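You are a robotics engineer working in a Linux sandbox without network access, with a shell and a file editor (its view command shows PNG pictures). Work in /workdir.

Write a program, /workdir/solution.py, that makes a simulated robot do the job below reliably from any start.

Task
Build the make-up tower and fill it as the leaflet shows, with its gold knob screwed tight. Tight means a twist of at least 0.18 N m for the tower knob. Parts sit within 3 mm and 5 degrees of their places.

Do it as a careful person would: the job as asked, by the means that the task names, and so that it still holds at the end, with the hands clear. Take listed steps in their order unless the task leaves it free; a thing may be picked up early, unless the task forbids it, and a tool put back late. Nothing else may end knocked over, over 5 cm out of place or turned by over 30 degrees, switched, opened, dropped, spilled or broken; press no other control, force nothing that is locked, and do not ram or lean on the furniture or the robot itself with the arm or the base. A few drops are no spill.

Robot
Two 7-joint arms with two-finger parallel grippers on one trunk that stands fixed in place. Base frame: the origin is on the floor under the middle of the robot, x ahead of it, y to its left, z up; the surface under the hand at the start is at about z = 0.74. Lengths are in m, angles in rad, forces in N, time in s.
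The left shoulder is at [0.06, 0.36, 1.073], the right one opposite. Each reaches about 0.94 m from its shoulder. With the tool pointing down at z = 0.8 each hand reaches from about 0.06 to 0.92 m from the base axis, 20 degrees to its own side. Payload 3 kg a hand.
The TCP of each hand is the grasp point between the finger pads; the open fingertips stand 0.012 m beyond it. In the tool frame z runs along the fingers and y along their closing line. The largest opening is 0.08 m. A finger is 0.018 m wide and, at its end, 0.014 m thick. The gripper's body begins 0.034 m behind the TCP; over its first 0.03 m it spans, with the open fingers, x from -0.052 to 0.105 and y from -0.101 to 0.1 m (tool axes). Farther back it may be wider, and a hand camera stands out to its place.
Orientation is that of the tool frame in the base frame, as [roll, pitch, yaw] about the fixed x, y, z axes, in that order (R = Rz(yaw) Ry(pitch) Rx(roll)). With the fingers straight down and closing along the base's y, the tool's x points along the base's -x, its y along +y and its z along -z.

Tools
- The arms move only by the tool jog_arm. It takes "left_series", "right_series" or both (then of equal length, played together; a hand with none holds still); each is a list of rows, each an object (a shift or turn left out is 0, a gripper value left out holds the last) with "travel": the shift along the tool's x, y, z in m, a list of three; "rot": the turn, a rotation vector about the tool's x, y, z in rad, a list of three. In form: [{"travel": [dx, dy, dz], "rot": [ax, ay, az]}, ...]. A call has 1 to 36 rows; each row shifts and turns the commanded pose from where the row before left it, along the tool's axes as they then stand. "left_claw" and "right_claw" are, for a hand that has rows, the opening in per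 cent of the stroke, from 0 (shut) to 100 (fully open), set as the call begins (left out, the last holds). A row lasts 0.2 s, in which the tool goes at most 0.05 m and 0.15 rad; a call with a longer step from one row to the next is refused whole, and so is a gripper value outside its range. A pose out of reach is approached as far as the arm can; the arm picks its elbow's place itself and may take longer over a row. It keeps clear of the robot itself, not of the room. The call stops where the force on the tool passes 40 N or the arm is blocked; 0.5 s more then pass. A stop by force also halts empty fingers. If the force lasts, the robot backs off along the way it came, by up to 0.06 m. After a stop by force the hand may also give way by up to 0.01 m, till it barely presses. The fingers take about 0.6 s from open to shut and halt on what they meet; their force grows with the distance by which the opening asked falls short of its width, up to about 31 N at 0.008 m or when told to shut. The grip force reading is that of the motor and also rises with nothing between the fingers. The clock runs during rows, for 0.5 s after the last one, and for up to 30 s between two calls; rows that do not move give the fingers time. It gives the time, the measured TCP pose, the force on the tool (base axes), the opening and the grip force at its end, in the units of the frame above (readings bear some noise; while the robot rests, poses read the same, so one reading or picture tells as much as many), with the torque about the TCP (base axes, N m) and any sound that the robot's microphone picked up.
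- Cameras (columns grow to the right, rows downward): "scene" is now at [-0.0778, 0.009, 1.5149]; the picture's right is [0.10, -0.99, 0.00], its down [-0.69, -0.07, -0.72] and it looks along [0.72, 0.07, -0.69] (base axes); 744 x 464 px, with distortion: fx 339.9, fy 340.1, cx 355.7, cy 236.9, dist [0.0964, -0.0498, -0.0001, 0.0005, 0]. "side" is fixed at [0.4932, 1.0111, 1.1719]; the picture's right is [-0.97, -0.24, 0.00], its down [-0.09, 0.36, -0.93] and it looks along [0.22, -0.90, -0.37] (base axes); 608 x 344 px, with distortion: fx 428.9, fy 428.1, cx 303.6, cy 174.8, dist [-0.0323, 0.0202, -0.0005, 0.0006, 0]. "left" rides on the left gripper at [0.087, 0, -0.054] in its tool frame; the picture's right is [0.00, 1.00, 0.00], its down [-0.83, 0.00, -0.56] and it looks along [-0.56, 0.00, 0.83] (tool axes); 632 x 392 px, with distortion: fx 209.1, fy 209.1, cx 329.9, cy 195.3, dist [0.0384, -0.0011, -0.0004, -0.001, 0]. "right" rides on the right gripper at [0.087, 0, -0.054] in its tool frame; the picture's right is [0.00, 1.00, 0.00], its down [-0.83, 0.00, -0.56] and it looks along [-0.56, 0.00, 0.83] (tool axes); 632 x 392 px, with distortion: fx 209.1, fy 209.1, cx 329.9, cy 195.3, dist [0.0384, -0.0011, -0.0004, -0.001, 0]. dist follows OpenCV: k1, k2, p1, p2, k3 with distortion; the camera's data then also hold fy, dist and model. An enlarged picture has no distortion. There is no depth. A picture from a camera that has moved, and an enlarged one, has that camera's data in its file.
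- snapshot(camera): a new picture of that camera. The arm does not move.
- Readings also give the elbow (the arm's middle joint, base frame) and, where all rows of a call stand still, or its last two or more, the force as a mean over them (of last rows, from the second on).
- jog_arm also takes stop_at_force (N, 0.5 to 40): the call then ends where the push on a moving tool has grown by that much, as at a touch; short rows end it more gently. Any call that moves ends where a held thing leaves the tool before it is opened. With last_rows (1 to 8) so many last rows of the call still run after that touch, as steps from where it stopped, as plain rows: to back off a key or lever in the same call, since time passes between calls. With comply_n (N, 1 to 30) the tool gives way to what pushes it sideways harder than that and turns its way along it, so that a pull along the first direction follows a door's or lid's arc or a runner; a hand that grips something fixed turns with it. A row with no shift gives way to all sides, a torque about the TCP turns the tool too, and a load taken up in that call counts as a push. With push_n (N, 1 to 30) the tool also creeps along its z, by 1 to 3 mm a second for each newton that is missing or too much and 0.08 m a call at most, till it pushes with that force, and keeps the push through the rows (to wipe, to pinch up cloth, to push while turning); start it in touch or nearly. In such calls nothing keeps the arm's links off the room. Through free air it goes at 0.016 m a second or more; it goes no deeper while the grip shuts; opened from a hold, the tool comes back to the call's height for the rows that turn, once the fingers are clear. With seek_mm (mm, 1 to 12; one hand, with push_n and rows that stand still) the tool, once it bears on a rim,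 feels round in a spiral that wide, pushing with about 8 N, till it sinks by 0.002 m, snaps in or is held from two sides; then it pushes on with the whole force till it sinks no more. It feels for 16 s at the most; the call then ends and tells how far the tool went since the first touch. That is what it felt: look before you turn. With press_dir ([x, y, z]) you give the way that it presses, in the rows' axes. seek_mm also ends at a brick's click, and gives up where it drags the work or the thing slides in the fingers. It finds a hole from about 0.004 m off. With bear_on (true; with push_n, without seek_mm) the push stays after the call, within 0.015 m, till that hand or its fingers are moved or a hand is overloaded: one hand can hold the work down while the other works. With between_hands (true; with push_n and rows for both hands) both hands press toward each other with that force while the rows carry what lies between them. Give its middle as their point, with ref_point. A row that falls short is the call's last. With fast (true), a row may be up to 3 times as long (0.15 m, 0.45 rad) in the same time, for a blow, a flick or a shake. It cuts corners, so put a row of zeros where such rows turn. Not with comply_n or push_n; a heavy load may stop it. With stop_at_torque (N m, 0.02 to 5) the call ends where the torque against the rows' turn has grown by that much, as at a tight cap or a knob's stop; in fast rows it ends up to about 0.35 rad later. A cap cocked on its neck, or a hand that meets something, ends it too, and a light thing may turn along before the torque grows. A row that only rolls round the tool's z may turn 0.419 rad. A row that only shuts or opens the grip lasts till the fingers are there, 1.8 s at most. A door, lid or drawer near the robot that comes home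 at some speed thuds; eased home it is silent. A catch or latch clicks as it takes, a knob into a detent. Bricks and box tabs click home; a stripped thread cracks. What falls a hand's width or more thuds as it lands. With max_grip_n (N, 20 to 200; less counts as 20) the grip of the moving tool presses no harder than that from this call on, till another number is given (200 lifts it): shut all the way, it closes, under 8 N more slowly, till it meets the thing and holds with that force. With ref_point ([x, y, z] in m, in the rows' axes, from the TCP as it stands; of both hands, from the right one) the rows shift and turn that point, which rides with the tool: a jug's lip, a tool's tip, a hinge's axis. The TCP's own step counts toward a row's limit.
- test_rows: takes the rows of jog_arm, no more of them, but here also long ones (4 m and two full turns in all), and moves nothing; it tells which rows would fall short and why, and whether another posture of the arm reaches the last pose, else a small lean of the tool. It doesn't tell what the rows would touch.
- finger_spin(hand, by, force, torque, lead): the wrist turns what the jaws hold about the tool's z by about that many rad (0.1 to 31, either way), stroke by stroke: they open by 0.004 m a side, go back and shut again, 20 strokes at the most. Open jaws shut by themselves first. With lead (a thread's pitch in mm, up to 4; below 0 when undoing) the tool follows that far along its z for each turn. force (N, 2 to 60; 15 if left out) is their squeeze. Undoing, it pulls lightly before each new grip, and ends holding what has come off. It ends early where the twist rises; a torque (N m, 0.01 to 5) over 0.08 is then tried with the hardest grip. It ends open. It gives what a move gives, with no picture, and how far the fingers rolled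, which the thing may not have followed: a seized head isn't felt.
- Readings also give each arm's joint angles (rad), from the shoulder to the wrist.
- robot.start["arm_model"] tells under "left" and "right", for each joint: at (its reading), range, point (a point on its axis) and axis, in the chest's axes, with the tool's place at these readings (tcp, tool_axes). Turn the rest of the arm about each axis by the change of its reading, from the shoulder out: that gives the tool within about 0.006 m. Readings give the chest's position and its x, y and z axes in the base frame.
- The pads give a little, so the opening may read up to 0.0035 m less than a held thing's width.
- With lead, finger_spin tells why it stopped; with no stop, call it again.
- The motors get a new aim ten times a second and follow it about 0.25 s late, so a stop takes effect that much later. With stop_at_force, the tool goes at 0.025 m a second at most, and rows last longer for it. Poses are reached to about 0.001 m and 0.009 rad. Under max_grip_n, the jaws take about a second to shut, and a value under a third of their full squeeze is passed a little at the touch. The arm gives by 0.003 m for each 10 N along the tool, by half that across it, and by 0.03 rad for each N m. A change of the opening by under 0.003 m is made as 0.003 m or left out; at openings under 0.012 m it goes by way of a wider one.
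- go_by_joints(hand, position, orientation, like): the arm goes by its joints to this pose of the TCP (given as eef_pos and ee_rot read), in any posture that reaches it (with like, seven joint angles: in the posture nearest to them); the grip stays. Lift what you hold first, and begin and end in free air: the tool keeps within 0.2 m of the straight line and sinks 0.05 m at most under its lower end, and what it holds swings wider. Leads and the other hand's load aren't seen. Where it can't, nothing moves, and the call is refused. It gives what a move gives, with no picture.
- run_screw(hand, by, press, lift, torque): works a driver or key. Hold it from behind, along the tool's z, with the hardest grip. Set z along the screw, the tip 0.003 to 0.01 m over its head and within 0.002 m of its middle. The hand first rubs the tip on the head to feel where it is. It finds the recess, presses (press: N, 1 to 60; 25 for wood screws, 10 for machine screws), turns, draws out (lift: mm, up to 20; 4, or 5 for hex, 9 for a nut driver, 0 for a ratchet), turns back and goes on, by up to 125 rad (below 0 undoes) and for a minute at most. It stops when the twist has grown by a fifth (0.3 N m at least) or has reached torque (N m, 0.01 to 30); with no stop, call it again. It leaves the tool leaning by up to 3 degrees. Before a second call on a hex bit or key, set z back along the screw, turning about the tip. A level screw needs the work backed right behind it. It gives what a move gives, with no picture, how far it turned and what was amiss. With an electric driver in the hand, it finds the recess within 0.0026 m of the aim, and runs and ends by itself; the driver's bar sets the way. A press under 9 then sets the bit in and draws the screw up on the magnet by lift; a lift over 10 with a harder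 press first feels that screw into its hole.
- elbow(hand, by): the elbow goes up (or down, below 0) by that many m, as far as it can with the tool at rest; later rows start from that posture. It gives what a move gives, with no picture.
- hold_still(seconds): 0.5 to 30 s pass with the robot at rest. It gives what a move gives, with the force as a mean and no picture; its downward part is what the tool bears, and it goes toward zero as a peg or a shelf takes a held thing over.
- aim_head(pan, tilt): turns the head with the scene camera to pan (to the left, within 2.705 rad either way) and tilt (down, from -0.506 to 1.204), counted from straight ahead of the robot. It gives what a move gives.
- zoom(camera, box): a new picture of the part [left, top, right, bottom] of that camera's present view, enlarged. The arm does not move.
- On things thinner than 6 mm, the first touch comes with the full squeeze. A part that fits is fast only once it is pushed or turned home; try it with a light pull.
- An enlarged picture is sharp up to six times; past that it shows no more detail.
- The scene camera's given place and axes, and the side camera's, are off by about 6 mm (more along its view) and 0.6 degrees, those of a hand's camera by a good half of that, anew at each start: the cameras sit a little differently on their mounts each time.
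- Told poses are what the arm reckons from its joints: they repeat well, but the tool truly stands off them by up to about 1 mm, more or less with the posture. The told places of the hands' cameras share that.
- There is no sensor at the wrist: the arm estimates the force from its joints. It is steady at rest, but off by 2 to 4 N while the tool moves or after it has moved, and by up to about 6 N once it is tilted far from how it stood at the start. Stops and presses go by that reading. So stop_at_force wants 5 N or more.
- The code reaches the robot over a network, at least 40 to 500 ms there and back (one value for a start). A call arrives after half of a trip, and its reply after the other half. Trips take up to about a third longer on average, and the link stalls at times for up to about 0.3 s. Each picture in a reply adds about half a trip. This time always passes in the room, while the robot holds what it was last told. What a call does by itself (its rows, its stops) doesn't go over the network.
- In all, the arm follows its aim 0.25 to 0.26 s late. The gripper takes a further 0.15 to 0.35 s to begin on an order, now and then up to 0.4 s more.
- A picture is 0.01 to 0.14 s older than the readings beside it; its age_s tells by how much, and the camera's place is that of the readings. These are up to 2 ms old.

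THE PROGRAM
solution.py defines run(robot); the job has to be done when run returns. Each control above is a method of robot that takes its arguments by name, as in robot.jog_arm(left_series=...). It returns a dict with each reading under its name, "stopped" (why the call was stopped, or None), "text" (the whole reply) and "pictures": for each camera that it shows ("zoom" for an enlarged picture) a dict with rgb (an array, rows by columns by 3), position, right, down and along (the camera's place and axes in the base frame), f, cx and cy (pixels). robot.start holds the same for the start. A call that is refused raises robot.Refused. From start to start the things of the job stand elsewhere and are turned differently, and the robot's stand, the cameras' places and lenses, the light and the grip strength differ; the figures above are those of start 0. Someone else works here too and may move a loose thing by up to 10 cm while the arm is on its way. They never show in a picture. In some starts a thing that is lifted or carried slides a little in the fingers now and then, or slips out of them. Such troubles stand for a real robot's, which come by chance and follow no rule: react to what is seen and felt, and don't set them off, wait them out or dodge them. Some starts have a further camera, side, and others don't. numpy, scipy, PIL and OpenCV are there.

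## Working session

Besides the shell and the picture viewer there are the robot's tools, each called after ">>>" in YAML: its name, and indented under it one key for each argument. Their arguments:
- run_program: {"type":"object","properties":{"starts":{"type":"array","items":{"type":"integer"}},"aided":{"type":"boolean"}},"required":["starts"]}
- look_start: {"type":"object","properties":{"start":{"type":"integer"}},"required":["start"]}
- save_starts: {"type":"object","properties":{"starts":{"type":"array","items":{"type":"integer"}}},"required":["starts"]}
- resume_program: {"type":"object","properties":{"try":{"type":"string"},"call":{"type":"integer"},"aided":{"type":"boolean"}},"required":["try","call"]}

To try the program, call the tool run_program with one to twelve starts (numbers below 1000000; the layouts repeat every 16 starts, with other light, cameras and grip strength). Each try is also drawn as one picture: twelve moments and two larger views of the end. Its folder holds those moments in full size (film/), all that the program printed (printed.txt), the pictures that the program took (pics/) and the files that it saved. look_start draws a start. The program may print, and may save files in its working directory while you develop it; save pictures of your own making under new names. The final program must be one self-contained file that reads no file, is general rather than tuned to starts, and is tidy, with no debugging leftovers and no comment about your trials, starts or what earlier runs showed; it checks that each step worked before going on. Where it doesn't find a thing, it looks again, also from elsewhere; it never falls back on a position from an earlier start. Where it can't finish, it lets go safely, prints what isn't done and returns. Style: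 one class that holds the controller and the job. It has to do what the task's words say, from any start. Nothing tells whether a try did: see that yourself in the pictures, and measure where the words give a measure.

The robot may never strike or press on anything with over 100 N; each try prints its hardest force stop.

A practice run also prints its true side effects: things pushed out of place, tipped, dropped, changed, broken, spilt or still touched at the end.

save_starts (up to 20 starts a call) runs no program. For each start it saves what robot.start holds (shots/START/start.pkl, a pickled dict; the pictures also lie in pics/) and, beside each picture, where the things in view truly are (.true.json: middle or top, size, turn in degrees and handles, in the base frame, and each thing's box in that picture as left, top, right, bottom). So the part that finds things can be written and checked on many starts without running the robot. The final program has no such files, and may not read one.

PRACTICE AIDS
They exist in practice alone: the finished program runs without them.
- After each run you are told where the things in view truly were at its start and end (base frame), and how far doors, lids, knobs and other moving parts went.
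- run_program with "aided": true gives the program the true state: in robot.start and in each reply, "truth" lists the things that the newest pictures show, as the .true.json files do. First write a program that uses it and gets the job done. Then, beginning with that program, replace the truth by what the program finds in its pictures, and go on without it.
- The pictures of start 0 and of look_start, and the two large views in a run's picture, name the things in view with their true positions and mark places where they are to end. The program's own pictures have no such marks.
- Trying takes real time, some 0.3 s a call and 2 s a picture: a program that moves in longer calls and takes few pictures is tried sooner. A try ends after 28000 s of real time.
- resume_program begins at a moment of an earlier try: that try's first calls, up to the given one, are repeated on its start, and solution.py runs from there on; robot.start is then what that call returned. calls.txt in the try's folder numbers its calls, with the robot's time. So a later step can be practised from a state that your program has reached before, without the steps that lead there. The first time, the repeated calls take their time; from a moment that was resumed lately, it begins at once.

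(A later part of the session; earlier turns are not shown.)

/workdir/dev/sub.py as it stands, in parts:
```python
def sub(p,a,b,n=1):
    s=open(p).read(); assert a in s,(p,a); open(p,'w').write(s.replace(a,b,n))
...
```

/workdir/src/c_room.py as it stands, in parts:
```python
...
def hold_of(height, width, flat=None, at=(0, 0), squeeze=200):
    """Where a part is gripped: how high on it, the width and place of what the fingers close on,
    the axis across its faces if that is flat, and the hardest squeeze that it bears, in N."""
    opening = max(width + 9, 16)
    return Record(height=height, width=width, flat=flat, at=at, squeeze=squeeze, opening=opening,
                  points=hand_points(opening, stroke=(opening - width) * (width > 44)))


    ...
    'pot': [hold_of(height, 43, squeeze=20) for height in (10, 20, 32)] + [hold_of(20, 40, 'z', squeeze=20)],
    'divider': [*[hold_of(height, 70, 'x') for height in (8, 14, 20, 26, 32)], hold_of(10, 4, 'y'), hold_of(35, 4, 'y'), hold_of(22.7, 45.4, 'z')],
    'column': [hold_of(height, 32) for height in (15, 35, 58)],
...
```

```bash
cd /workdir && sed -n 420,800p src/d_job.py
```

```text
        """A cost for each time that a pose like this has been tried in vain."""
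        return sum(3 for other, tried in self.tried_takes if other is hand and distance(tool, tried) < 20 and angle_between(tool, tried) < 0.3)

    def in_the_way_of(self, thing, goals):
        """The loose parts that keep the hands from taking a thing to one of the goals."""
        movable = [other for other in self.loose if other is not thing and other.kind not in ('rack', 'divider')]
        movable.sort(key=lambda other: min(distance(other.pose, pose) for pose in [thing.pose, *goals]))
        for count in range(1, 5):
            plan = self.plan(thing, goals, ignored=movable[:count])
            if plan.cost < np.inf:
                points = [arm_points(plan.hand, pose @ plan.grip, plan.hold.points) for pose in (plan.take, plan.put)]
                return [other for other in movable[:count] if clearance(np.vstack(points), uprights([other])) < 2.5]
        return []

    def table_room(self):
        """For each cell of the map, how far it is from the table's edge and from foreign things."""
        cells = np.pad(self.free_cells, 1).astype(np.uint8)
        return cv2.distanceTransform(cells, cv2.DIST_L2, 5)[1:-1, 1:-1].ravel() * MAP_STEP

    def free_spots(self, thing, keep_clear=()):
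        """Poses on the table, the nearest first, where a thing can stand well apart from all else."""
        margin = 120 if has_fallen(thing) and thing.model.radius < 40 else 70
        spots = MAP_CELLS[self.table_room() > thing.model.radius + margin - 25]
        gaps = sideways_gaps(spots, np.vstack([self.walls(thing), *keep_clear])).min(1) - thing.model.radius
        spots, gaps = spots[gaps > 25], gaps[gaps > 25]
        farness = self.distances_from_shoulders(spots).min(0)
        costs = np.linalg.norm(spots - thing.pose[:3, 3], axis=1) + 5 * np.maximum(0, margin - gaps) + 5 * np.maximum(0, farness - 740)
        return [pose_of(spots[i]) for i in best_apart(spots, -costs, 40, 4)]

    def choose_work_place(self, base):
        """Where both hands reach all of the tower and the least has to be put aside. Gives that too."""
        spots = MAP_CELLS[self.table_room() > base.model.radius + 10]
        others = self.things(base)
        gaps = np.array([sideways_gaps(spots, uprights([thing])).min(1) for thing in others]) - base.model.radius
        farness = self.distances_from_shoulders(spots).max(0)
        trouble = np.array([{'rack': 1000, 'large tier': 3}.get(thing.kind, 1) for thing in others])
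        costs = np.maximum(0, farness - 715) / 22 + trouble @ (gaps < 22) + 0.004 * np.maximum(0, 60 - gaps).sum(0)
        best = costs.argmin()
        return pose_of(spots[best]), [thing for thing, gap in zip(others, gaps[:, best]) if gap < 22]

    # -------------------------------------------------------------- taking and placing

    def side_views(self, hand, thing, tool):
        """A view from beside this tool pose, if from there the thing shows only its edge."""
        if not shows_edge_only(thing, hand.hold):
            return []
        sides = [tool @ pose_of((0, aside, 0)) for aside in (-70, 70)]
        self.travel(hand, max(sides, key=lambda side: spare_reach(hand, side)), hand.hold.opening)
        return [self.look_at(hand, thing)]

    def pick(self, plan):
        """Takes a thing as planned and measures how it sits in the fingers."""
        hand, thing, grip = plan.hand, plan.thing, plan.grip
        DEV.plan(self, plan)  #DEV
        if len(self.tried_takes) >= MOST_TAKES_IN_A_ROW:
            raise Setback('all these takes have brought no further part into the tower')
        thing.pose, hand.hold, opening, self.suspect = plan.take, plan.hold, plan.hold.opening, thing
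        self.tried_takes.append((hand, thing.pose @ grip))
        self.make_way_for(hand)
        views = self.side_views(hand, thing, thing.pose @ grip)
        self.travel(hand, thing.pose @ grip, opening)
        self.check_surroundings(hand, thing.pose[:3, 3])
        self.refit(thing, [*views, self.look_at(hand, thing)], STANDING)
        self.lower(hand, shifted(thing.pose @ grip, UP * 2 * has_fallen(thing)))
        self.refit(thing, [*views, self.look_at(hand, thing)], STANDING_STILL, (3, 2, 1.2, 0.7, 0.5))
        if has_fallen(thing):
            self.move(hand, [shifted(thing.pose @ grip, -UP * 1.5)], 2, stop_at_force=8)
        elif distance(hand.tool, thing.pose @ grip) > 1:
            self.move(hand, [thing.pose @ grip], 5)
        self.set_opening(hand, 0, max_grip_n=plan.hold.squeeze)
        if not -3.8 < hand.gap - plan.hold.width < 1.5:
            raise Setback(f'the fingers did not close on the {thing.kind}')
        self.loose.remove(thing)
        hand.part, hand.grip = thing, centred(plan.hold, inverse(hand.tool) @ thing.pose)

    def follow_grip(self, hand, view):
        """Allows for any slide of the held part in the fingers, and tells whether the view bears its pose out.
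        They flatten a pot a little. A divider that is held by its faces shows only its edge, which tells too little."""
        part, others = hand.part, self.things()
        part.pose = hand.tool @ hand.grip
        pose = hand.tool @ np.diag([1, 0.96 if part.kind == 'pot' else 1, 1, 1]) @ hand.grip
        frame = pose_of(hand.tool[:3, 3], about_z(heading(hand.tool)))
        freedom = np.array(HELD) * [1, 1, 1, 1, 1, part.model.period > 0]
        fit = fit_edges(part.model, pose, [view], others, freedom, (1.2, 0.7, 0.5), frame)
        DEV.fit(self, 'grip', Record(**{**vars(part), 'pose': pose}), [view], fit, frame)  #DEV
        if shows_edge_only(part, hand.hold) or fit.count < 15 or fit.support > 0.85:
            return True
        starts = [(0, (10, 5, 2, 1.2, 0.7, 0.5, 0.5)), *[(slide, (1.2, 0.7, 0.5)) for slide in np.arange(-4.5, 14, 1.5)]]
        slid = max((fit_edges(part.model, shifted(pose, -UP * slide), [view], others, freedom, reaches, frame)
                    for slide, reaches in starts), key=lambda fit: fit.support)
        DEV.fit(self, 'slid', Record(**{**vars(part), 'pose': pose}), [view], slid, frame)  #DEV
        if slid.support > max(0.4, fit.support + 0.12):
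            hand.grip = inverse(hand.tool) @ slid.pose @ inverse(pose) @ part.pose
            DEV.say('  SLID', part.kind)  #DEV
        return slid.support > 0.4

    def bring(self, hand, goal, hover, guide=None):
        """Brings the held part to hover over its place, which moves with the guide. Gives the place."""
        self.travel(hand, goal @ inverse(hand.grip))
        self.check_surroundings(hand, goal[:3, 3])
        if guide:
            goal = self.follow_tower(guide, goal, self.look_at(hand, guide), STANDING_HIGH)
        self.follow_grip(hand, self.look(hand, apply(hand.tool @ hand.grip, hand.part.model.hull)))
        self.lower(hand, shifted(goal, UP * hover) @ inverse(hand.grip))
        return self.aim(hand, goal, hover, guide)

    def aim(self, hand, goal, hover, guide):
        """Looks at the held part and its place together and lines them up. Gives the place."""
        points = apply(hand.tool @ hand.grip, hand.part.model.hull)
        if guide:
            edges = apply(guide.pose, guide.model.edges[:, :3])
            points = np.vstack([points, edges[np.linalg.norm((edges - goal[:3, 3])[:, :2], axis=1) < hand.part.model.radius + 45]])
        view = self.look(hand, points)
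        if not self.follow_grip(hand, view) and guide:
            raise Setback(f'the {hand.part.kind} does not sit in the fingers as it should')
        if guide:
            goal = self.follow_tower(guide, goal, view, STANDING_STILL, (2, 1.2, 0.7, 0.5))
        self.move(hand, [shifted(goal, UP * hover) @ inverse(hand.grip)], 5)
        return goal

    def press(self, hand, goal, beyond=5.0, force=10):
        """Lowers the held part till it bears. Gives how far it then stands above its place."""
        self.move(hand, [shifted(goal, -UP * beyond) @ inverse(hand.grip)], 2, stop_at_force=force)
        proud = (hand.tool @ hand.grip)[2, 3] - goal[2, 3]
        DEV.press(self, hand, goal)  #DEV
        if hand.tool[2, 3] > hand.aim[2, 3] + 1:
            self.move(hand, [shifted(hand.aim, UP * (hand.tool - hand.aim)[2, 3])])
        return proud

    def release(self, hand):
        """Lets go of the held part, which counts as loose until it is seen in its place."""
        part = hand.part
        part.pose = hand.tool @ hand.grip
        hand.part = None
        self.set_opening(hand, hand.hold.opening)
        self.loose.append(part)
        return part

    def put_on_table(self, hand, goal):
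        self.bring(hand, goal, 14 if shows_edge_only(hand.part, hand.hold) else 5)
        self.press(hand, goal, 15)
        part = self.release(hand)
        self.travel(hand, hand.aim)
        if has_fallen(part) or hand.hold in FALLEN_HOLDS[part.kind]:
            self.loose.remove(part)
            if not self.examine(part):
                raise Setback(f'the {part.kind} is not where it was put')
        else:
            part.pose = on_table(part.pose)
            self.refit(part, [self.look_at(hand, part)], STANDING)
        self.suspect = None

    def put_in_tower(self, hand, goal, step):
        """Pushes the held part home, lets go of it and checks how it sits."""
        guide = self.part(step.parent)
        if step.kind != 'knob' or distance(hand.part.pose, goal) > step.proud:
            goal = self.push_home(hand, self.bring(hand, goal, step.hover, guide), step, guide)
        if step.kind == 'knob':
            self.screw_tight(hand)
        part = self.release(hand)
        self.travel(hand, hand.aim)
        part.pose = goal
        self.refit(part, [self.look_at(hand, part), *self.side_views(hand, part, hand.aim)], SEATED, (2, 1.2, 0.7, 0.5))
        if not sits_at(part, goal):
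            raise Setback(f'the {step.kind} does not sit in its place')
        if 'tier' not in step.kind:
            part.pose = goal
        self.join(part, guide)

    def push_home(self, hand, goal, step, guide):
        """Tries a few times to push the held part into its place. One that keeps stopping
        part of the way in is home as well, but has slid in the fingers."""
        for tries_left in (2, 1, 0):
            if self.press(hand, goal, step.beyond) < (step.proud if tries_left else max(step.proud, step.depth - 3)):
                return goal
            self.move(hand, [shifted(goal, UP * step.hover) @ inverse(hand.grip)], 10)
            goal = self.aim(hand, goal, step.hover, guide)
        raise Setback(f'the {step.kind} does not go into its place')

    def join(self, part, parent):
        """Counts a loose part as a part of the tower."""
        self.loose.remove(part)
        self.tower.append(part)
        part.parent, self.tried_takes, self.suspect = parent, [], None

    def screw_tight(self, hand):
        """Screws the held knob down until it takes the torque."""
        for _ in range(5):
            self.note(self.robot.finger_spin(hand=hand.name, by=25, force=25, torque=KNOB_TORQUE, lead=KNOB_PITCH))
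            hand.aim = hand.tool
            DEV.say('spin', hand.tool[:3, 3], hand.gap, self.reply['text'][self.reply['text'].find('fingers rolled'):].replace(chr(10),' | '))  #DEV
            if self.reply['stopped']:
                break
        if 'torque' not in (self.reply['stopped'] or ''):
            self.release(hand)
            raise Setback('the knob does not come tight')

    def measure_tower(self):
        """Fits the base and the tiers anew, from several sides. Gives the views."""
        points = np.vstack([apply(part.pose, part.model.hull) for part in self.tower])
        views = self.circle_round(self.free_hand_near(points.mean(0)), points, tall=True)
        for kind in ('base', 'large tier', 'small tier'):
            self.refit(self.part(kind), views, TWISTED, (2, 2, 1.2, 0.7, 0.5), np.linspace(-0.14, 0.14, 9))
        DEV.say('NOTE twists', np.degrees(self.twists()), 'base', self.part('base').pose[:3, 3], np.degrees(heading(self.part('base').pose)))  #DEV
        return views

    def twists(self):
        """How far each tier is turned against the base."""
        return np.array([wrap(heading(self.part(kind).pose) - heading(self.part('base').pose), QUARTER)
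                         for kind in ('large tier', 'small tier')])

    def square_tiers(self):
        """Tightening the knob turns the tiers within the play of their pegs; this turns them back by the top post."""
        tier = self.part('small tier')
        for _ in range(3):
            self.measure_tower()
            if np.abs(self.twists()).max() < 0.035:
                break
            plan = self.plan(tier, [tier.pose])
            if plan.cost == np.inf:
                break
            hand = plan.hand
            self.make_way_for(hand)
            self.travel(hand, plan.take @ plan.grip, plan.hold.opening)
            self.lower(hand, plan.take @ plan.grip)
            self.set_opening(hand, 0, max_grip_n=plan.hold.squeeze)
            turn_back = plan.take @ pose_of(rotation=about_z(-self.twists().mean())) @ inverse(plan.take)
            self.jog(hand, between(hand, hand.aim, turn_back @ hand.aim, [0.25, 0.5, 0.75, 1]))
            self.set_opening(hand, plan.hold.opening)
            self.move_thing(self.part('large tier'), turn_back @ self.part('large tier').pose)
        self.tiers_are_square = True

    # -------------------------------------------------------------- the leaflet's steps

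    def put_aside(self, thing, keep_clear=()):
        """Stands a thing on a free spot within easy reach. Tells whether there was a way to."""
        plan = self.plan(thing, self.free_spots(thing, keep_clear), fetching=True)
        if plan.cost < np.inf:
            self.carry_to_table(plan)
        return plan.cost < np.inf

    def carry_to_table(self, plan):
        self.pick(plan)
        self.put_on_table(plan.hand, plan.put)

    def put_down(self, hand):
        """Sets the held part down on a free spot, from where it is taken anew."""
        part, grip, walls = hand.part, inverse(hand.grip), self.walls()
        part.pose = hand.tool @ hand.grip
        ways = [Record(goal=goal, cost=cost + awkwardness(hand, goal @ grip, hand.hold.points, walls))
                for cost, goals in settings_down(part, hand.hold, grip, self.free_spots(part)) for goal in goals]
        if all(way.cost == np.inf for way in ways):
            raise Setback(f'there is no room to set the {part.kind} down')
        self.make_way_for(hand)
        self.put_on_table(hand, min(ways, key=lambda way: way.cost).goal)

    def prepare(self, things, goals, fetching=False):
        """A plan that takes one of the things to one of the goals; first moves what makes that impossible."""
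        for _ in range(4):
            plan = min((self.plan(thing, goals, fetching) for thing in things), key=lambda plan: plan.cost)
            if plan.cost < np.inf:
                return plan
            keep_clear = [np.array([[*pose[:2, 3], *pose[:2, 3], 130, TABLE_Z] for pose in (things[0].pose, *goals)])]
            if not any(self.put_aside(thing, keep_clear) for thing in [*self.in_the_way_of(things[0], goals), things[0]]):
                if not any(self.put_aside(thing, keep_clear) for thing in self.in_the_way_of(things[0], self.free_spots(things[0]))):
                    break
        raise Setback(f'there is no way to take the {things[0].kind} to its place')

    def set_base(self):
        """Clears a work place and stands the base there."""
        base = self.loose_of('base')[0]
        place, in_the_way = self.choose_work_place(base)
        DEV.say('work place', place[:3, 3], [thing.kind for thing in in_the_way])  #DEV
        for thing in in_the_way:
            self.carry_to_table(self.prepare([thing], self.free_spots(thing, [uprights([make_thing('base', place)])]), fetching=True))
        self.carry_to_table(self.prepare([base], [place]))
        self.join(base, None)

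    def loose_of(self, kind):
        things = [thing for thing in self.loose if thing.kind == kind]
        if not things:
            raise Setback(f'no {kind} is to be seen')
        return things

    def open_places(self, step):
        places = [self.part(step.parent).pose @ place for place in step.places]
        return [place for place in places if not any(part.kind == step.kind and distance(part.pose, place) < 20 for part in self.tower)]

    def add(self, step):
        """Brings one more part of a step into the tower, or first stands up one that has fallen."""
        things, places = self.loose_of(step.kind), self.open_places(step)
        seated = [thing for thing, place in product(things, places) if step.kind != 'knob' and sits_at(thing, place)]
        standing = [thing for thing in things if not has_fallen(thing)]
        if seated:
            self.join(seated[0], self.part(step.parent))
        elif not standing:
            self.carry_to_table(self.prepare(things[:1], self.free_spots(things[0])))
        elif not any(self.put_aside(thing) for thing in things if has_fallen(thing)):
            on_tower = [thing for thing in standing if distance(thing.pose, self.tower[0].pose) < 200 and thing.pose[2, 3] > TABLE_Z + 10]
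            plan = self.prepare(on_tower or standing, places)
            self.pick(plan)
            self.put_in_tower(plan.hand, plan.put, step)

    def inspect(self):
        """Checks that the finished tower shows all its parts, and takes those that it does not for loose again."""
        views = self.measure_tower()
        DEV.say('NOTE inspect', ' '.join(f'{part.kind[:3]}{100 * colour_match(part, views, self.things(part)):.0f}' for part in self.tower))  #DEV
        for part in self.tower:
            if COUNTS[part.kind] > 1 and colour_match(part, views, self.things(part)) < -0.42:
                self.tower.remove(part)
                self.loose.append(part)
                raise Setback(f'a {part.kind} has left its place')

    def work(self):
        if not all(hand.calibrated for hand in self.hands):
            self.calibrate()
        self.survey()
        for hand in self.hands:
            if hand.part:
                self.put_down(hand)
        if not self.tower:
            self.set_base()
        for step in STEPS:
            while self.open_places(step):
                self.add(step)
            if step.kind == 'knob' and not self.tiers_are_square:
                self.square_tiers()
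        self.inspect()

    def draw_back(self):
        """Opens the empty hands and lifts them clear of what they were about."""
        for hand in self.hands:
            if hand.hold and not hand.part:
                self.set_opening(hand, max(hand.hold.opening, min(hand.gap + 6, FULL_OPENING)))
                self.move(hand, [shifted(hand.aim, UP * np.clip(1040 - hand.aim[2, 3], 0, 100))], 25)
                hand.hold = None
        self.rest()

    def attempt(self, action):
        """Tells whether an action went through; prints what kept it from that."""
        try:
            action()
        except (Setback, self.robot.Refused) as setback:
            print(f'Setback: {setback}.')
            DEV.setback(self, setback)  #DEV
            return False
        return True

    def leave(self):
        """Sets down whatever is still held and parks the hands."""
        for hand in self.hands:
            if hand.part and not self.attempt(lambda: self.put_down(hand)) and hand.part:
                self.release(hand)
        self.attempt(self.draw_back)
        for hand in self.hands:
            self.attempt(lambda: self.go_to_station(hand, PARKED))

    def report(self):
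        lacking = {kind: COUNTS[kind] - sum(part.kind == kind for part in self.tower) for kind in HOLDS}
        faults = [f'{count} x {kind} not in place' for kind, count in lacking.items() if count]
        if not faults and np.abs(self.twists()).max() > np.radians(5):
            faults.append('the tiers are turned against the base')
        print('Not done: ' + ', '.join(faults) + '.' if faults else 'The tower is built and filled, and its knob is tight.')

    def build(self):
        setbacks, most_parts = 0, 0
        while setbacks < MOST_SETBACKS_IN_A_ROW and not self.attempt(self.work):
            self.attempt(self.draw_back)
            setbacks = 1 if len(self.tower) > most_parts else setbacks + 1
            most_parts = max(most_parts, len(self.tower))
        self.leave()
        self.report()


def run(robot):
    DEV.begin(robot)  #DEV
    TowerBuilder(robot).build()
```

```bash
cd /workdir && cat dev/devlog.py dev/drops.py dev/dg.py dev/sub.py dev/rl.py dev/t24.py dev/t27.py dev/t10.py dev/t12.py dev/t23.py
```

```text
import pickle, time, atexit
class Dev:
    def __init__(s): s.log=[]; s.t=0; s.n=0; s.calls=0; s.stop=True; s.lines=[]; s.tries=[]
    def begin(s,robot):
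        np.set_printoptions(suppress=True,linewidth=200,precision=2)
        s.f=open('log.txt','w'); s.pk=open('fits.pkl','wb'); s.t0=time.time()
        for name in ('jog_arm','zoom','hold_still','finger_spin','test_rows','elbow'):
            def wrapped(fn=getattr(robot,name),**kw):
                s.calls+=1; r=fn(**kw); s.t=r.get('time',s.t) or s.t
                if 'zoom' in r.get('pictures',{}): r['pictures']['zoom']['call']=s.calls
                return r
            setattr(robot,name,wrapped)
    def say(s,*a):
        print(f'[{s.calls} {s.t:.0f}'+(f' real {time.time()-s.t0:.0f}]' if a[0]=='PICK' else ']'),*[f'{x:.2f}' if isinstance(x,float) else x for x in a],file=s.f); s.f.flush()
    def dump(s,**d): pickle.dump(dict(d,call=s.calls),s.pk); s.pk.flush()
    def view(s,v): return dict(hand=v.hand.name,tool=v.tool,gap=v.gap,mount=v.hand.mount,focal=v.focal,centre=v.centre,call=v.call,colour=v.hand.table_colour)
    def jog(s,b,hand,goal,n,opt):
        e=inverse(goal)@hand.tool
        s.say('  jog',hand.name[0],n,goal[:3,3].round(),'err',(hand.tool-goal)[:3,3],(1000*vector_of(e[:3,:3])).round(),'F',np.array(b.reply[hand.name+'_force']),'gap',hand.gap,{k[-4:]:round(v,1) for k,v in opt.items()},b.reply['stopped'] or '')
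        if 'blocked' in b.reply['text'] or 'out of reach' in b.reply['text']: s.say('NOTE',b.reply['text'].replace(chr(10),' | '))
    def elbow(s,b,hand,tag): s.say('  elbow',tag,hand.name[0],hand.elbow.round(),np.array(b.reply[hand.name+'_joint angles']),(hand.tool-hand.aim)[:3,3],b.reply['stopped'] or '')
    def fit(s,b,tag,thing,views,fit,frame=None):
        R=(frame if frame is not None else pose_of(rotation=about_z(heading(views[-1].tool))))[:3,:3]
        s.say(' ',tag,thing.kind,'d',(fit.pose-thing.pose)[:3,3]@R,(1000*vector_of(fit.pose[:3,:3]@thing.pose[:3,:3].T)@R).round(),'z',fit.pose[2,3],'sup',float(fit.support),fit.count)
        s.dump(tag=tag,kind=thing.kind,before=thing.pose,pose=fit.pose,support=fit.support,views=[s.view(v) for v in views],others=[(t.kind,t.pose) for t in b.in_sight(thing)])
    def around(s,thing,score):
        if score<0.15: s.say('  around',thing.kind,thing.pose[:2,3].round(),float(score))
    def adopt(s,kind,fits,likely,last):
        if likely:
            b=max(likely,key=lambda f:f.colour+f.support); s.lines.append(f'{kind[:3]}{b.colour*100:.0f}/{b.support*100:.0f}'); fits=[f for f in fits if f is not b]
        if fits and (last or not likely):
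            b=max(fits,key=lambda f:f.colour+f.support); s.lines.append(f'({"" if likely else kind[:3]}{b.colour*100:.0f}/{b.support*100:.0f})')
    def survey(s,b,views):
        s.say('survey',' '.join(s.lines),'missing',{k:b.missing(k) for k in COUNTS if b.missing(k)}); s.lines=[]
        s.dump(tag='survey',views=[s.view(v) for v in views],loose=[(t.kind,t.pose) for t in b.loose],tower=[(t.kind,t.pose) for t in b.tower])
    def fallen(s,b,thing,views,fit):
        kind,spot=thing.kind,centre_of(thing)
        s.say('NOTE fallen',kind,spot.round(),'->',fit.pose[:3,3].round(1),'axis',fit.pose[:3,2],'col',float(fit.colour),'sup',float(fit.support),fit.count)
        s.say('   tries',' | '.join(s.tries)); s.tries=[]
        s.dump(tag='fallen',kind=kind,spot=spot,guess=thing.pose,pose=fit.pose,views=[s.view(v) for v in views],others=[(t.kind,t.pose) for t in b.in_sight()])
    def map(s,b,table,foreign): s.dump(tag='map',table=table,foreign=foreign)
    def plan(s,b,p):
        s.say('PICK',p.thing.kind,p.hand.name,p.take[:3,3].round(),'->',p.put[:3,3].round(),'h',p.hold.height,p.hold.flat,'leans',float(lean(p.take)),float(lean(p.put)),'tools',float(lean(p.take@p.grip@np.diag([1,-1,-1,1]))),float(lean(p.put@p.grip@np.diag([1,-1,-1,1]))),'cost',float(p.cost),'tilt',float(np.arccos(np.clip(-p.grip[2,2],-1,1))),'yaws',float(heading(p.take@p.grip)),float(heading(p.put@p.grip)))
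    def press(s,b,hand,goal):
        now=hand.tool@hand.grip; R=about_z(heading(hand.tool))
        s.say(' PRESS',hand.part.kind,(now-goal)[:3,3]@R,(1000*vector_of(now[:3,:3]@goal[:3,:3].T)@R).round(),'F',np.array(b.reply[hand.name+'_force'])@R)
    def setback(s,b,e):
        s.say('SETBACK',e); s.dump(tag='state',loose=[(t.kind,t.pose) for t in b.loose],tower=[(t.kind,t.pose) for t in b.tower],foreign=b.foreign,free=b.free_cells,hands=[(h.tool,h.part and h.part.kind,h.grip) for h in b.hands]); s.n+=1
        if s.n>DEV_SETBACKS: globals()['MOST_SETBACKS_IN_A_ROW']=0
DEV=Dev(); DEV_SETBACKS=15
_make_view=make_view
def make_view(picture,hand):
    v=_make_view(picture,hand); v.call=picture.get('call'); return v
# dev only: lets parts go in mid air
_bring=TowerBuilder.bring
def _dropping(self,hand,goal,hover,guide=None):
    if not hasattr(self,'rng'):
        self.rng=np.random.default_rng(int(abs(self.robot.start['left_eef_pos'][0])*1e4)+int(self.robot.start['pictures']['left']['rgb'].sum())+DROP_SEED)
        self.drop_at={k:set(self.rng.permutation(COUNTS[k])[:DROP_EACH]) for k in DROP_KINDS}
    kind=hand.part.kind; n=sum(p.kind==kind for p in self.tower)
    if (guide or kind=='base') and n in self.drop_at.get(kind,()):
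        self.drop_at[kind].discard(n); r=self.rng.random()
        if r<DROP_OVER or r>0.5+DROP_OVER/2:
            share=self.rng.uniform(0.75,1) if r<DROP_OVER else self.rng.uniform(0,0.3)
            self.travel(hand,between(hand,hand.aim,goal@inverse(hand.grip),[share])[0])
        else: self.move(hand,[shifted(hand.aim,UP*self.rng.uniform(35,90))])
        DEV.say('NOTE DROP',kind,(hand.tool@hand.grip)[:3,3].round())
        hand.part=None
        self.jog(hand,paced(hand,[hand.aim,shifted(hand.aim,[*self.rng.uniform(-20,20,2),40])],8),hand.hold.opening+6)
        raise Setback(f'the {kind} has slipped out of the fingers')
    return _bring(self,hand,goal,hover,guide)
TowerBuilder.bring=_dropping
DROP_SEED=0; DROP_OVER=0.0; DROP_EACH=1; DROP_KINDS=list(HOLDS)
def only(*kinds):
    global STEPS
    STEPS=[s for s in STEPS if s.kind in kinds]
    if 'small tier' not in kinds: TowerBuilder.inspect=lambda s:None
import sys,glob,re
W=int(sys.argv[2]) if len(sys.argv)>2 else 0
for d in sorted(glob.glob(f'/workdir/runs/{sys.argv[1]}*')):
    L=open(d+'/log.txt').read().splitlines(); out=[]; last=None
    for i,l in enumerate(L):
        c=l[1:].split()[0] if l.startswith('[') else ''
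        if ' PICK ' in l:
            m=re.search(r'PICK (\w+)( tier)? (\w).*leans (\S+) (\S+) tools (\S+) (\S+)',l); a,b,t,u=map(float,m.groups()[3:])
            out.append(f' {m[1][:3]}{m[3].upper()}'+(f'{{{a:.1f}>{b:.1f},{t:.1f}>{u:.1f}}}' if a>.1 else f'~{t:.1f}' if t>.05 else ''))
        elif ' PRESS ' in l:
            z=float(re.search(r'PRESS [a-z ]+\[([^\]]*)\]',l)[1].split()[2]); out.append(f'({z:.1f})' if abs(z)>1.2 else '.')
        elif 'SLID' in l: out.append(f'<SLID@{c}>')
        elif 'SETBACK' in l:
            s=l[l.index('SETBACK')+8:][:50]
            out.append(f'\n  !{c} {s}' if s!=last else f' !{c}'); last=s
        elif 'NOTE fallen' in l: m=re.search(r'fallen ([a-z ]+) \[.*-> \[(.*?)\] axis \[(.*?)\] col (\S+) sup (\S+)',l); out.append(f' [F{c} {m[1][:3]} '+','.join(f'{float(x):.0f}' for x in m[2].split())+f' z{float(m[3].split()[2]):.1f} {m[4]}/{m[5]}]')
        elif 'NOTE DROP' in l: out.append(' DROP@'+','.join(f'{float(x):.0f}' for x in re.search(r'DROP [a-z ]+\[(.*?)\]',l)[1].split()))
        elif 'NOTE twists' in l: out.append(' tw'+re.sub(' +',' ',re.search(r'twists (\[.*?\])',l)[1]))
        elif 'NOTE inspect' in l: out.append(' min '+min(l.split()[4:],key=lambda s:int(s[3:])))
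        elif '] spin' in l: out.append(' sp'+re.search(r'rolled: (\d+)',l)[1])
    print(d.split('/')[-1][4:],''.join(out))
def sub(p,a,b,n=1):
    s=open(p).read(); assert a in s,(p,a); open(p,'w').write(s.replace(a,b,n))
def cut(p,a,b,new):
    s=open(p).read(); i=s.index(a); j=s.index(b,i) if b else len(s); open(p,'w').write(s[:i]+new+s[j:])
A,B,C,D=[f'/workdir/src/{f}.py' for f in ('a_shapes','b_vision','c_room','d_job')]
exec(open('/workdir/dev/off.py').read())
import glob,json,os
from PIL import Image
class Run:
    def __init__(s,name):
        s.d=glob.glob(f'/workdir/runs/{name}')[0]; s.L=[]; f=open(s.d+'/fits.pkl','rb')
        while True:
            try: s.L.append(pickle.load(f))
            except Exception: break
        calls=[l.split() for l in open(s.d+'/calls.txt')]; z=[int(c[0]) for c in calls if c and c[0].isdigit() and 'zoom' in c]
        pics=sorted(glob.glob(s.d+'/pics/*_zoom.png'),key=lambda p:int(os.path.basename(p).split('_')[0])); s.pic=dict(zip(z,pics)); s.H=newhands()
    def view(s,d):
        h=s.H[d['hand']]; h.mount=d['mount']; h.table_colour=d['colour']; h.tool=d['tool']; h.gap=d['gap']; rgb=np.array(Image.open(s.pic[d['call']]).convert('RGB'))
        v=make_view(dict(rgb=rgb,f=d['focal'],cx=d['centre'][0]+.5,cy=d['centre'][1]+.5,call=d['call']),h); v.rgb=rgb; return v
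    def at(s,call,tag=None): return [e for e in s.L if e['call']==call and tag in(None,e['tag'])][0]
    def show(s,e,i=-1,r=16):
        v=s.view(e['views'][i]); t=make_thing(e['kind'],e['pose']); im=v.rgb.copy()
        P,T,sg=edge_samples(v,t.model,t.pose,[make_thing(*o) for o in e['others']])
        if len(P)>3:
            for u,h in zip(project(v,P)[0],edge_equations(v,P,T,sg,0.5)[3]): cv2.circle(im,tuple(np.round(u*16).astype(int)),r,(0,200,255) if h else (255,0,0),-1,cv2.LINE_AA,4)
        return im
exec(open('/workdir/dev/rl.py').read())
import sys
def case(spec):
    name,c=spec.split(':'); r=Run(name); e=r.at(int(c),'fallen'); views=[r.view(d) for d in e['views']]; others=[make_thing(*o) for o in e['others']]
    return r,e,views,others
if __name__=='__main__':
  ims=[]
  for spec in sys.argv[1:]:
    r,e,views,others=case(spec); t=time.time(); m=MODELS[e['kind']]
    for o in others:
        if o.kind=='divider' and np.linalg.norm(centre_of(o)-e['spot'])<80:
            f=fit_freely(o.model,[o.pose],views,[x for x in others if x is not o]); print('   nb',o.pose[:3,3].round(),f.pose[:3,3].round(1),f.pose[:3,2],round(f.support,2)); o.pose=f.pose
    DEV.tries=[]; fit=fit_any_attitude(m,e.get('guess',pose_of(e['spot']-m.centre)),views,others)
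    print(spec,e['spot'].round(),fit.pose[:3,3].round(1),fit.pose[:3,2],'col %.2f sup %.2f'%(fit.colour,fit.support),fit.count,'%.0fs'%(time.time()-t))
    if '-v' in os.environ.get('V',''): print('      ',' | '.join(DEV.tries))
    DEV.tries=[]; e['pose']=fit.pose; ims.append(np.hstack([cv2.resize(r.show(e,i,28),(360,270),interpolation=cv2.INTER_AREA) for i in range(4)]))
  Image.fromarray(np.vstack(ims)).save('/workdir/pics/x%s.png'%os.environ.get('N',''))
__name__='x'
exec(open('/workdir/dev/t24.py').read())
m=MODELS['divider']
TIPS=[pose_of(UP*6)@pose_of(rotation=rotation_of([t,0,0]))@pose_of(-UP*5.5) for t in (0,-.21,.21)]
def slots(views,others,tag):
    rack=[o for o in others if o.kind=='rack']
    if not rack: return
    rack=rack[0]; rest=[o for o in others if o.kind!='divider']
    nominal=[make_thing('divider',rack.pose@pose_of(p)) for p in RACK_PLACES]; out=[]
    for i,d in enumerate(nominal):
        oth=rest+nominal[:i]+nominal[i+1:]; masks=[explained(v,oth) for v in views]; row=[]
        for tip in TIPS:
            f=fit_edges(m,d.pose@tip,views,oth,(1.5,1,.5,.01,.005,.02),(2,1.2,.7),d.pose)
            row.append('%3.0f/%2.0f'%(100*colour_score(m,f.pose,views,masks),100*f.support))
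        out.append(' '.join(row))
    print(tag,' | '.join(out))
for spec in sys.argv[1:]:
    name,c=spec.split(':'); r=Run(name)
    for c in c.split(','):
        e=[e for e in r.L if e['call']==int(c) and e['tag'] in('survey','fallen')][0]; views=[r.view(d) for d in e['views']]
        slots(views,[make_thing(*o) for o in e.get('others',e.get('loose'))],f'{name[2:]}:{c} {e["tag"][0]}{len(views):2}')
exec(open('/workdir/dev/rl.py').read())
def state(name,i=-1):
    r=Run(name); e=[e for e in r.L if e['tag']=='state'][i]; b=fake(r.H)
    b.loose=[make_thing(*t) for t in e['loose']]; b.tower=[make_thing(*t) for t in e['tower']]; b.foreign=e['foreign']; b.free_cells=e['free']
    return r,b
if __name__=='__main__':
  for name,kind,i in (('016_start7','lipstick',-1),('016_start6','pot',-1),('015_start3','divider',0)):
    try: r,b=state(name,i)
    except Exception as ex: print(name,ex); continue
    print(name)
    for t in b.tower: print('  ',t.kind,t.pose[:3,3],round(np.degrees(heading(t.pose)),1),round(lean(t.pose),3))
    step=[s for s in STEPS if s.kind==kind][0]; goals=b.open_places(step); th=b.loose_of(kind)[0]; walls=b.walls(th); hold=HOLDS[kind]; pts=hand_points(hold.opening)
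    print('loose',[(t.kind,t.pose[:3,3].round()) for t in b.loose])
    for g in goals:
        best=[]
        for hand in b.hands:
            for tilt in TILTS[:7]:
                for grip in grips_of(th.model,hold,tilt):
                    for turn in turns_of(th.model):
                        tool=g@turn@grip
                        best.append((round(min(clearance(arm_points(hand,tool,pts),walls),99),1),round(spare_reach(hand,tool)),round(wrist_roll(hand,tool),1),hand.name,tilt,round(heading(tool),2)))
        print(g[:3,3],sorted(best)[::-1][:3])
__name__='x'
exec(open('/workdir/dev/t10.py').read())
r,b=state('016_start7'); b.foreign=b.foreign[(b.foreign[:,0]>950)|(abs(b.foreign[:,1])>590)]
DEV.calls=0
def lying(kind,xy,yaw,ang=QUARTER):
    R=about_z(yaw)@rotation_of([ang,0,0]); m=MODELS[kind]; return make_thing(kind,pose_of((*xy,TABLE_Z-(m.hull@R[2]).min()),R))
b.loose=[]
for kind,ang in [('lipstick',QUARTER),('bottle',QUARTER),('pot',QUARTER),('knob',QUARTER),('column',QUARTER),('divider',QUARTER),('pot',np.pi),('knob',np.pi)]:
  for yaw in (-1.5,0.2,1.5)[:3 if ang<2 else 1]:
    t=lying(kind,(720,-200),yaw,ang); b.loose=[t]; t0=time.time(); p=b.plan(t,b.free_spots(t))
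    print(kind,yaw,round(time.time()-t0,1),end=' ')
    if p.cost<np.inf: DEV.plan(b,p)
    else: print('none')
exec(open('/workdir/dev/rl.py').read())
import sys
ims=[]
for spec in sys.argv[1:]:
    name,rest=spec.split(':'); r=Run(name)
    for c in rest.split(','):
        c,*vs=c.split('/'); e=[e for e in r.L if e['call']==int(c) and 'kind' in e][0]
        for i in map(int,vs or [-1]):
            im=r.show(e,i); s=min(420/im.shape[1],300/im.shape[0]); im=cv2.resize(im,None,fx=s,fy=s,interpolation=cv2.INTER_AREA); im=np.pad(im,((0,301-im.shape[0]),(0,421-im.shape[1]),(0,0)))
            cv2.putText(im,f'{name[9:]}:{c} {e["tag"]}',(2,14),0,0.5,(255,255,0)); ims.append(im)
while len(ims)%3: ims.append(0*ims[0])
Image.fromarray(np.vstack([np.hstack(ims[i:i+3]) for i in range(0,len(ims),3)])).save('/workdir/pics/t23.png')
```

```bash
cd /workdir && python dev/dg.py 022_start1 && cat dev/off.py && python - <<'E'
import sys
sys.path.insert(0,'dev')
from sub import *
sub(C,", hold_of(35, 4, 'y'), hold_of(22.7, 45.4, 'z')],",", hold_of(35, 4, 'y')],")
E
```

```text
start1  potL. basR
  !75 the base is not where it was [F101 bas 708,-36,740 z1.0 0.79/0.92] basR. divL DROP@651,288,855
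  !137 the divider has slipped out of the fingers [F194 div 717,227,762 z-0.0 0.84/0.24] [F206 div 650,266,749 z1.0 0.62/0.74] [F218 div 650,299,749 z1.0 0.49/0.80] [F230 div 696,252,770 z0.4 0.54/0.39] divL{0.2>0.0,0.1>0.1}. [F262 div 798,398,741 z1.0 0.87/0.91] divL{0.2>0.0,0.0>0.2}
  !276 the left hand was stopped on its way down: stopped [F327 div 712,222,751 z-0.0 0.91/0.59]. [F352 div 788,497,741 z1.0 0.87/0.92] divL. divL{1.6>1.6,0.0>0.0}(3.2) [F413 div 806,487,743 z-0.0 0.95/0.72] divL{1.6>1.6,0.0>0.0}. [F445 div 808,488,743 z-0.0 0.95/0.72] divL{1.6>1.6,0.0>0.0}. [F477 div 814,482,742 z-0.0 0.95/0.70] divL{1.6>1.6,0.0>0.0}. [F509 div 803,483,743 z-0.0 0.95/0.76] divL{1.6>1.6,0.1>0.0}(-3.5) [F541 div 802,482,743 z-0.0 0.95/0.72] divL{1.6>1.6,0.2>0.0}(-7.3) [F573 div 809,497,743 z-0.0 0.95/0.75] divL{1.6>1.6,0.3>0.0}(-10.0) [F606 div 814,513,742 z-0.0 0.95/0.77] divL{1.6>1.6,0.1>0.0}(-3.7) [F638 div 810,497,743 z-0.0 0.95/0.75] divL{1.6>1.6,0.2>0.0}(-7.1) [F672 div 819,498,743 z-0.0 0.95/0.77] divL{1.6>1.6,0.0>0.0}. [F704 div 819,497,742 z-0.0 0.95/0.74] divL{1.6>1.6,0.3>0.0}(-10.1) [F737 div 817,506,743 z-0.0 0.95/0.79] divL{1.6>1.6,0.3>0.0}(-10.0) [F770 div 817,506,743 z-0.0 0.95/0.77] divL{1.6>1.6,0.7>0.0}<SLID@784>(-12.0) [F804 div 814,483,743 z-0.0 0.95/0.77] divL{1.6>1.6,0.2>0.0}(-6.3) [F836 div 808,506,742 z-0.0 0.95/0.80] divL{1.6>1.6,0.4>0.0}(-10.4) [F872 div 818,506,743 z-0.0 0.95/0.81] divL{1.6>1.6,0.1>0.0}(-3.4) [F904 div 818,505,742 z-0.0 0.95/0.78] divL{1.6>1.9,0.0>0.3}(-8.3) [F936 div 817,489,743 z-0.0 0.95/0.69] divL{1.6>1.6,0.0>0.0}<SLID@949>. [F968 div 818,489,743 z-0.0 0.95/0.75] divL{1.6>1.6,0.4>0.4}. [F1001 div 817,490,743 z-0.0 0.95/0.66] divL{1.6>1.6,0.3>0.0}(-9.4) [F1036 div 817,506,742 z-0.0 0.95/0.78] divL{1.6>1.6,0.1>0.0}(-4.1) [F1070 div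 817,506,743 z-0.0 0.95/0.81] divL{1.6>1.9,0.0>0.3}(-8.4) [F1103 div 857,506,743 z-0.0 0.95/0.77] divL{1.6>1.6,0.4>0.4}. [F1135 div 859,506,743 z-0.0 0.95/0.79] divL{1.6>1.6,0.6>0.0}(-11.4) [F1170 div 813,483,743 z-0.0 0.95/0.74] divL{1.6>1.6,0.0>0.0}. [F1202 div 842,482,742 z-0.0 0.95/0.67] divL{1.6>1.6,0.4>0.0}
  !1202 all these takes have brought no further part into  divL{1.6>1.6,0.4>0.0} !1212 divL{1.6>1.6,0.4>0.0} !1216 divL{1.6>1.6,0.4>0.0} !1220 divL{1.6>1.6,0.4>0.0} !1224 divL{1.6>1.6,0.4>0.0} !1228 divL{1.6>1.6,0.4>0.0} !1232 divL{1.6>1.6,0.4>0.0} !1236 divL{1.6>1.6,0.4>0.0} !1240 divL{1.6>1.6,0.4>0.0} !1244
exec(open('/workdir/dev/lib.py').read())
exec(compile(open('/workdir/src/d_job.py').read(),'d_job','exec'))
exec(open('/workdir/dev/devlog.py').read())
DEV.f=sys.stdout; DEV.t0=time.time(); DEV.dump=lambda **d:None
def fake(H):
    b=TowerBuilder.__new__(TowerBuilder); b.hands=list(H.values())
    for h in b.hands: h.part=None
    b.tried_takes=[]; b.loose=[]; b.tower=[]; b.foreign=np.zeros((0,6)); return b
def mapimg(table,foreign,things):
    im=np.zeros((*MAP_SHAPE,3),np.uint8); im[table]=(90,140,90); im[foreign]=(255,60,60); im=cv2.resize(im,None,fx=2,fy=2,interpolation=0)
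    for t in things:
        for w in uprights([t]):
            p=lambda x,y:(int((y+800)/2.5),int((x-450)/2.5)); cv2.line(im,p(*w[:2]),p(*w[2:4]),(255,255,255),max(1,int(w[4]/1.25)))
    return im[::-1,::-1].copy()
```

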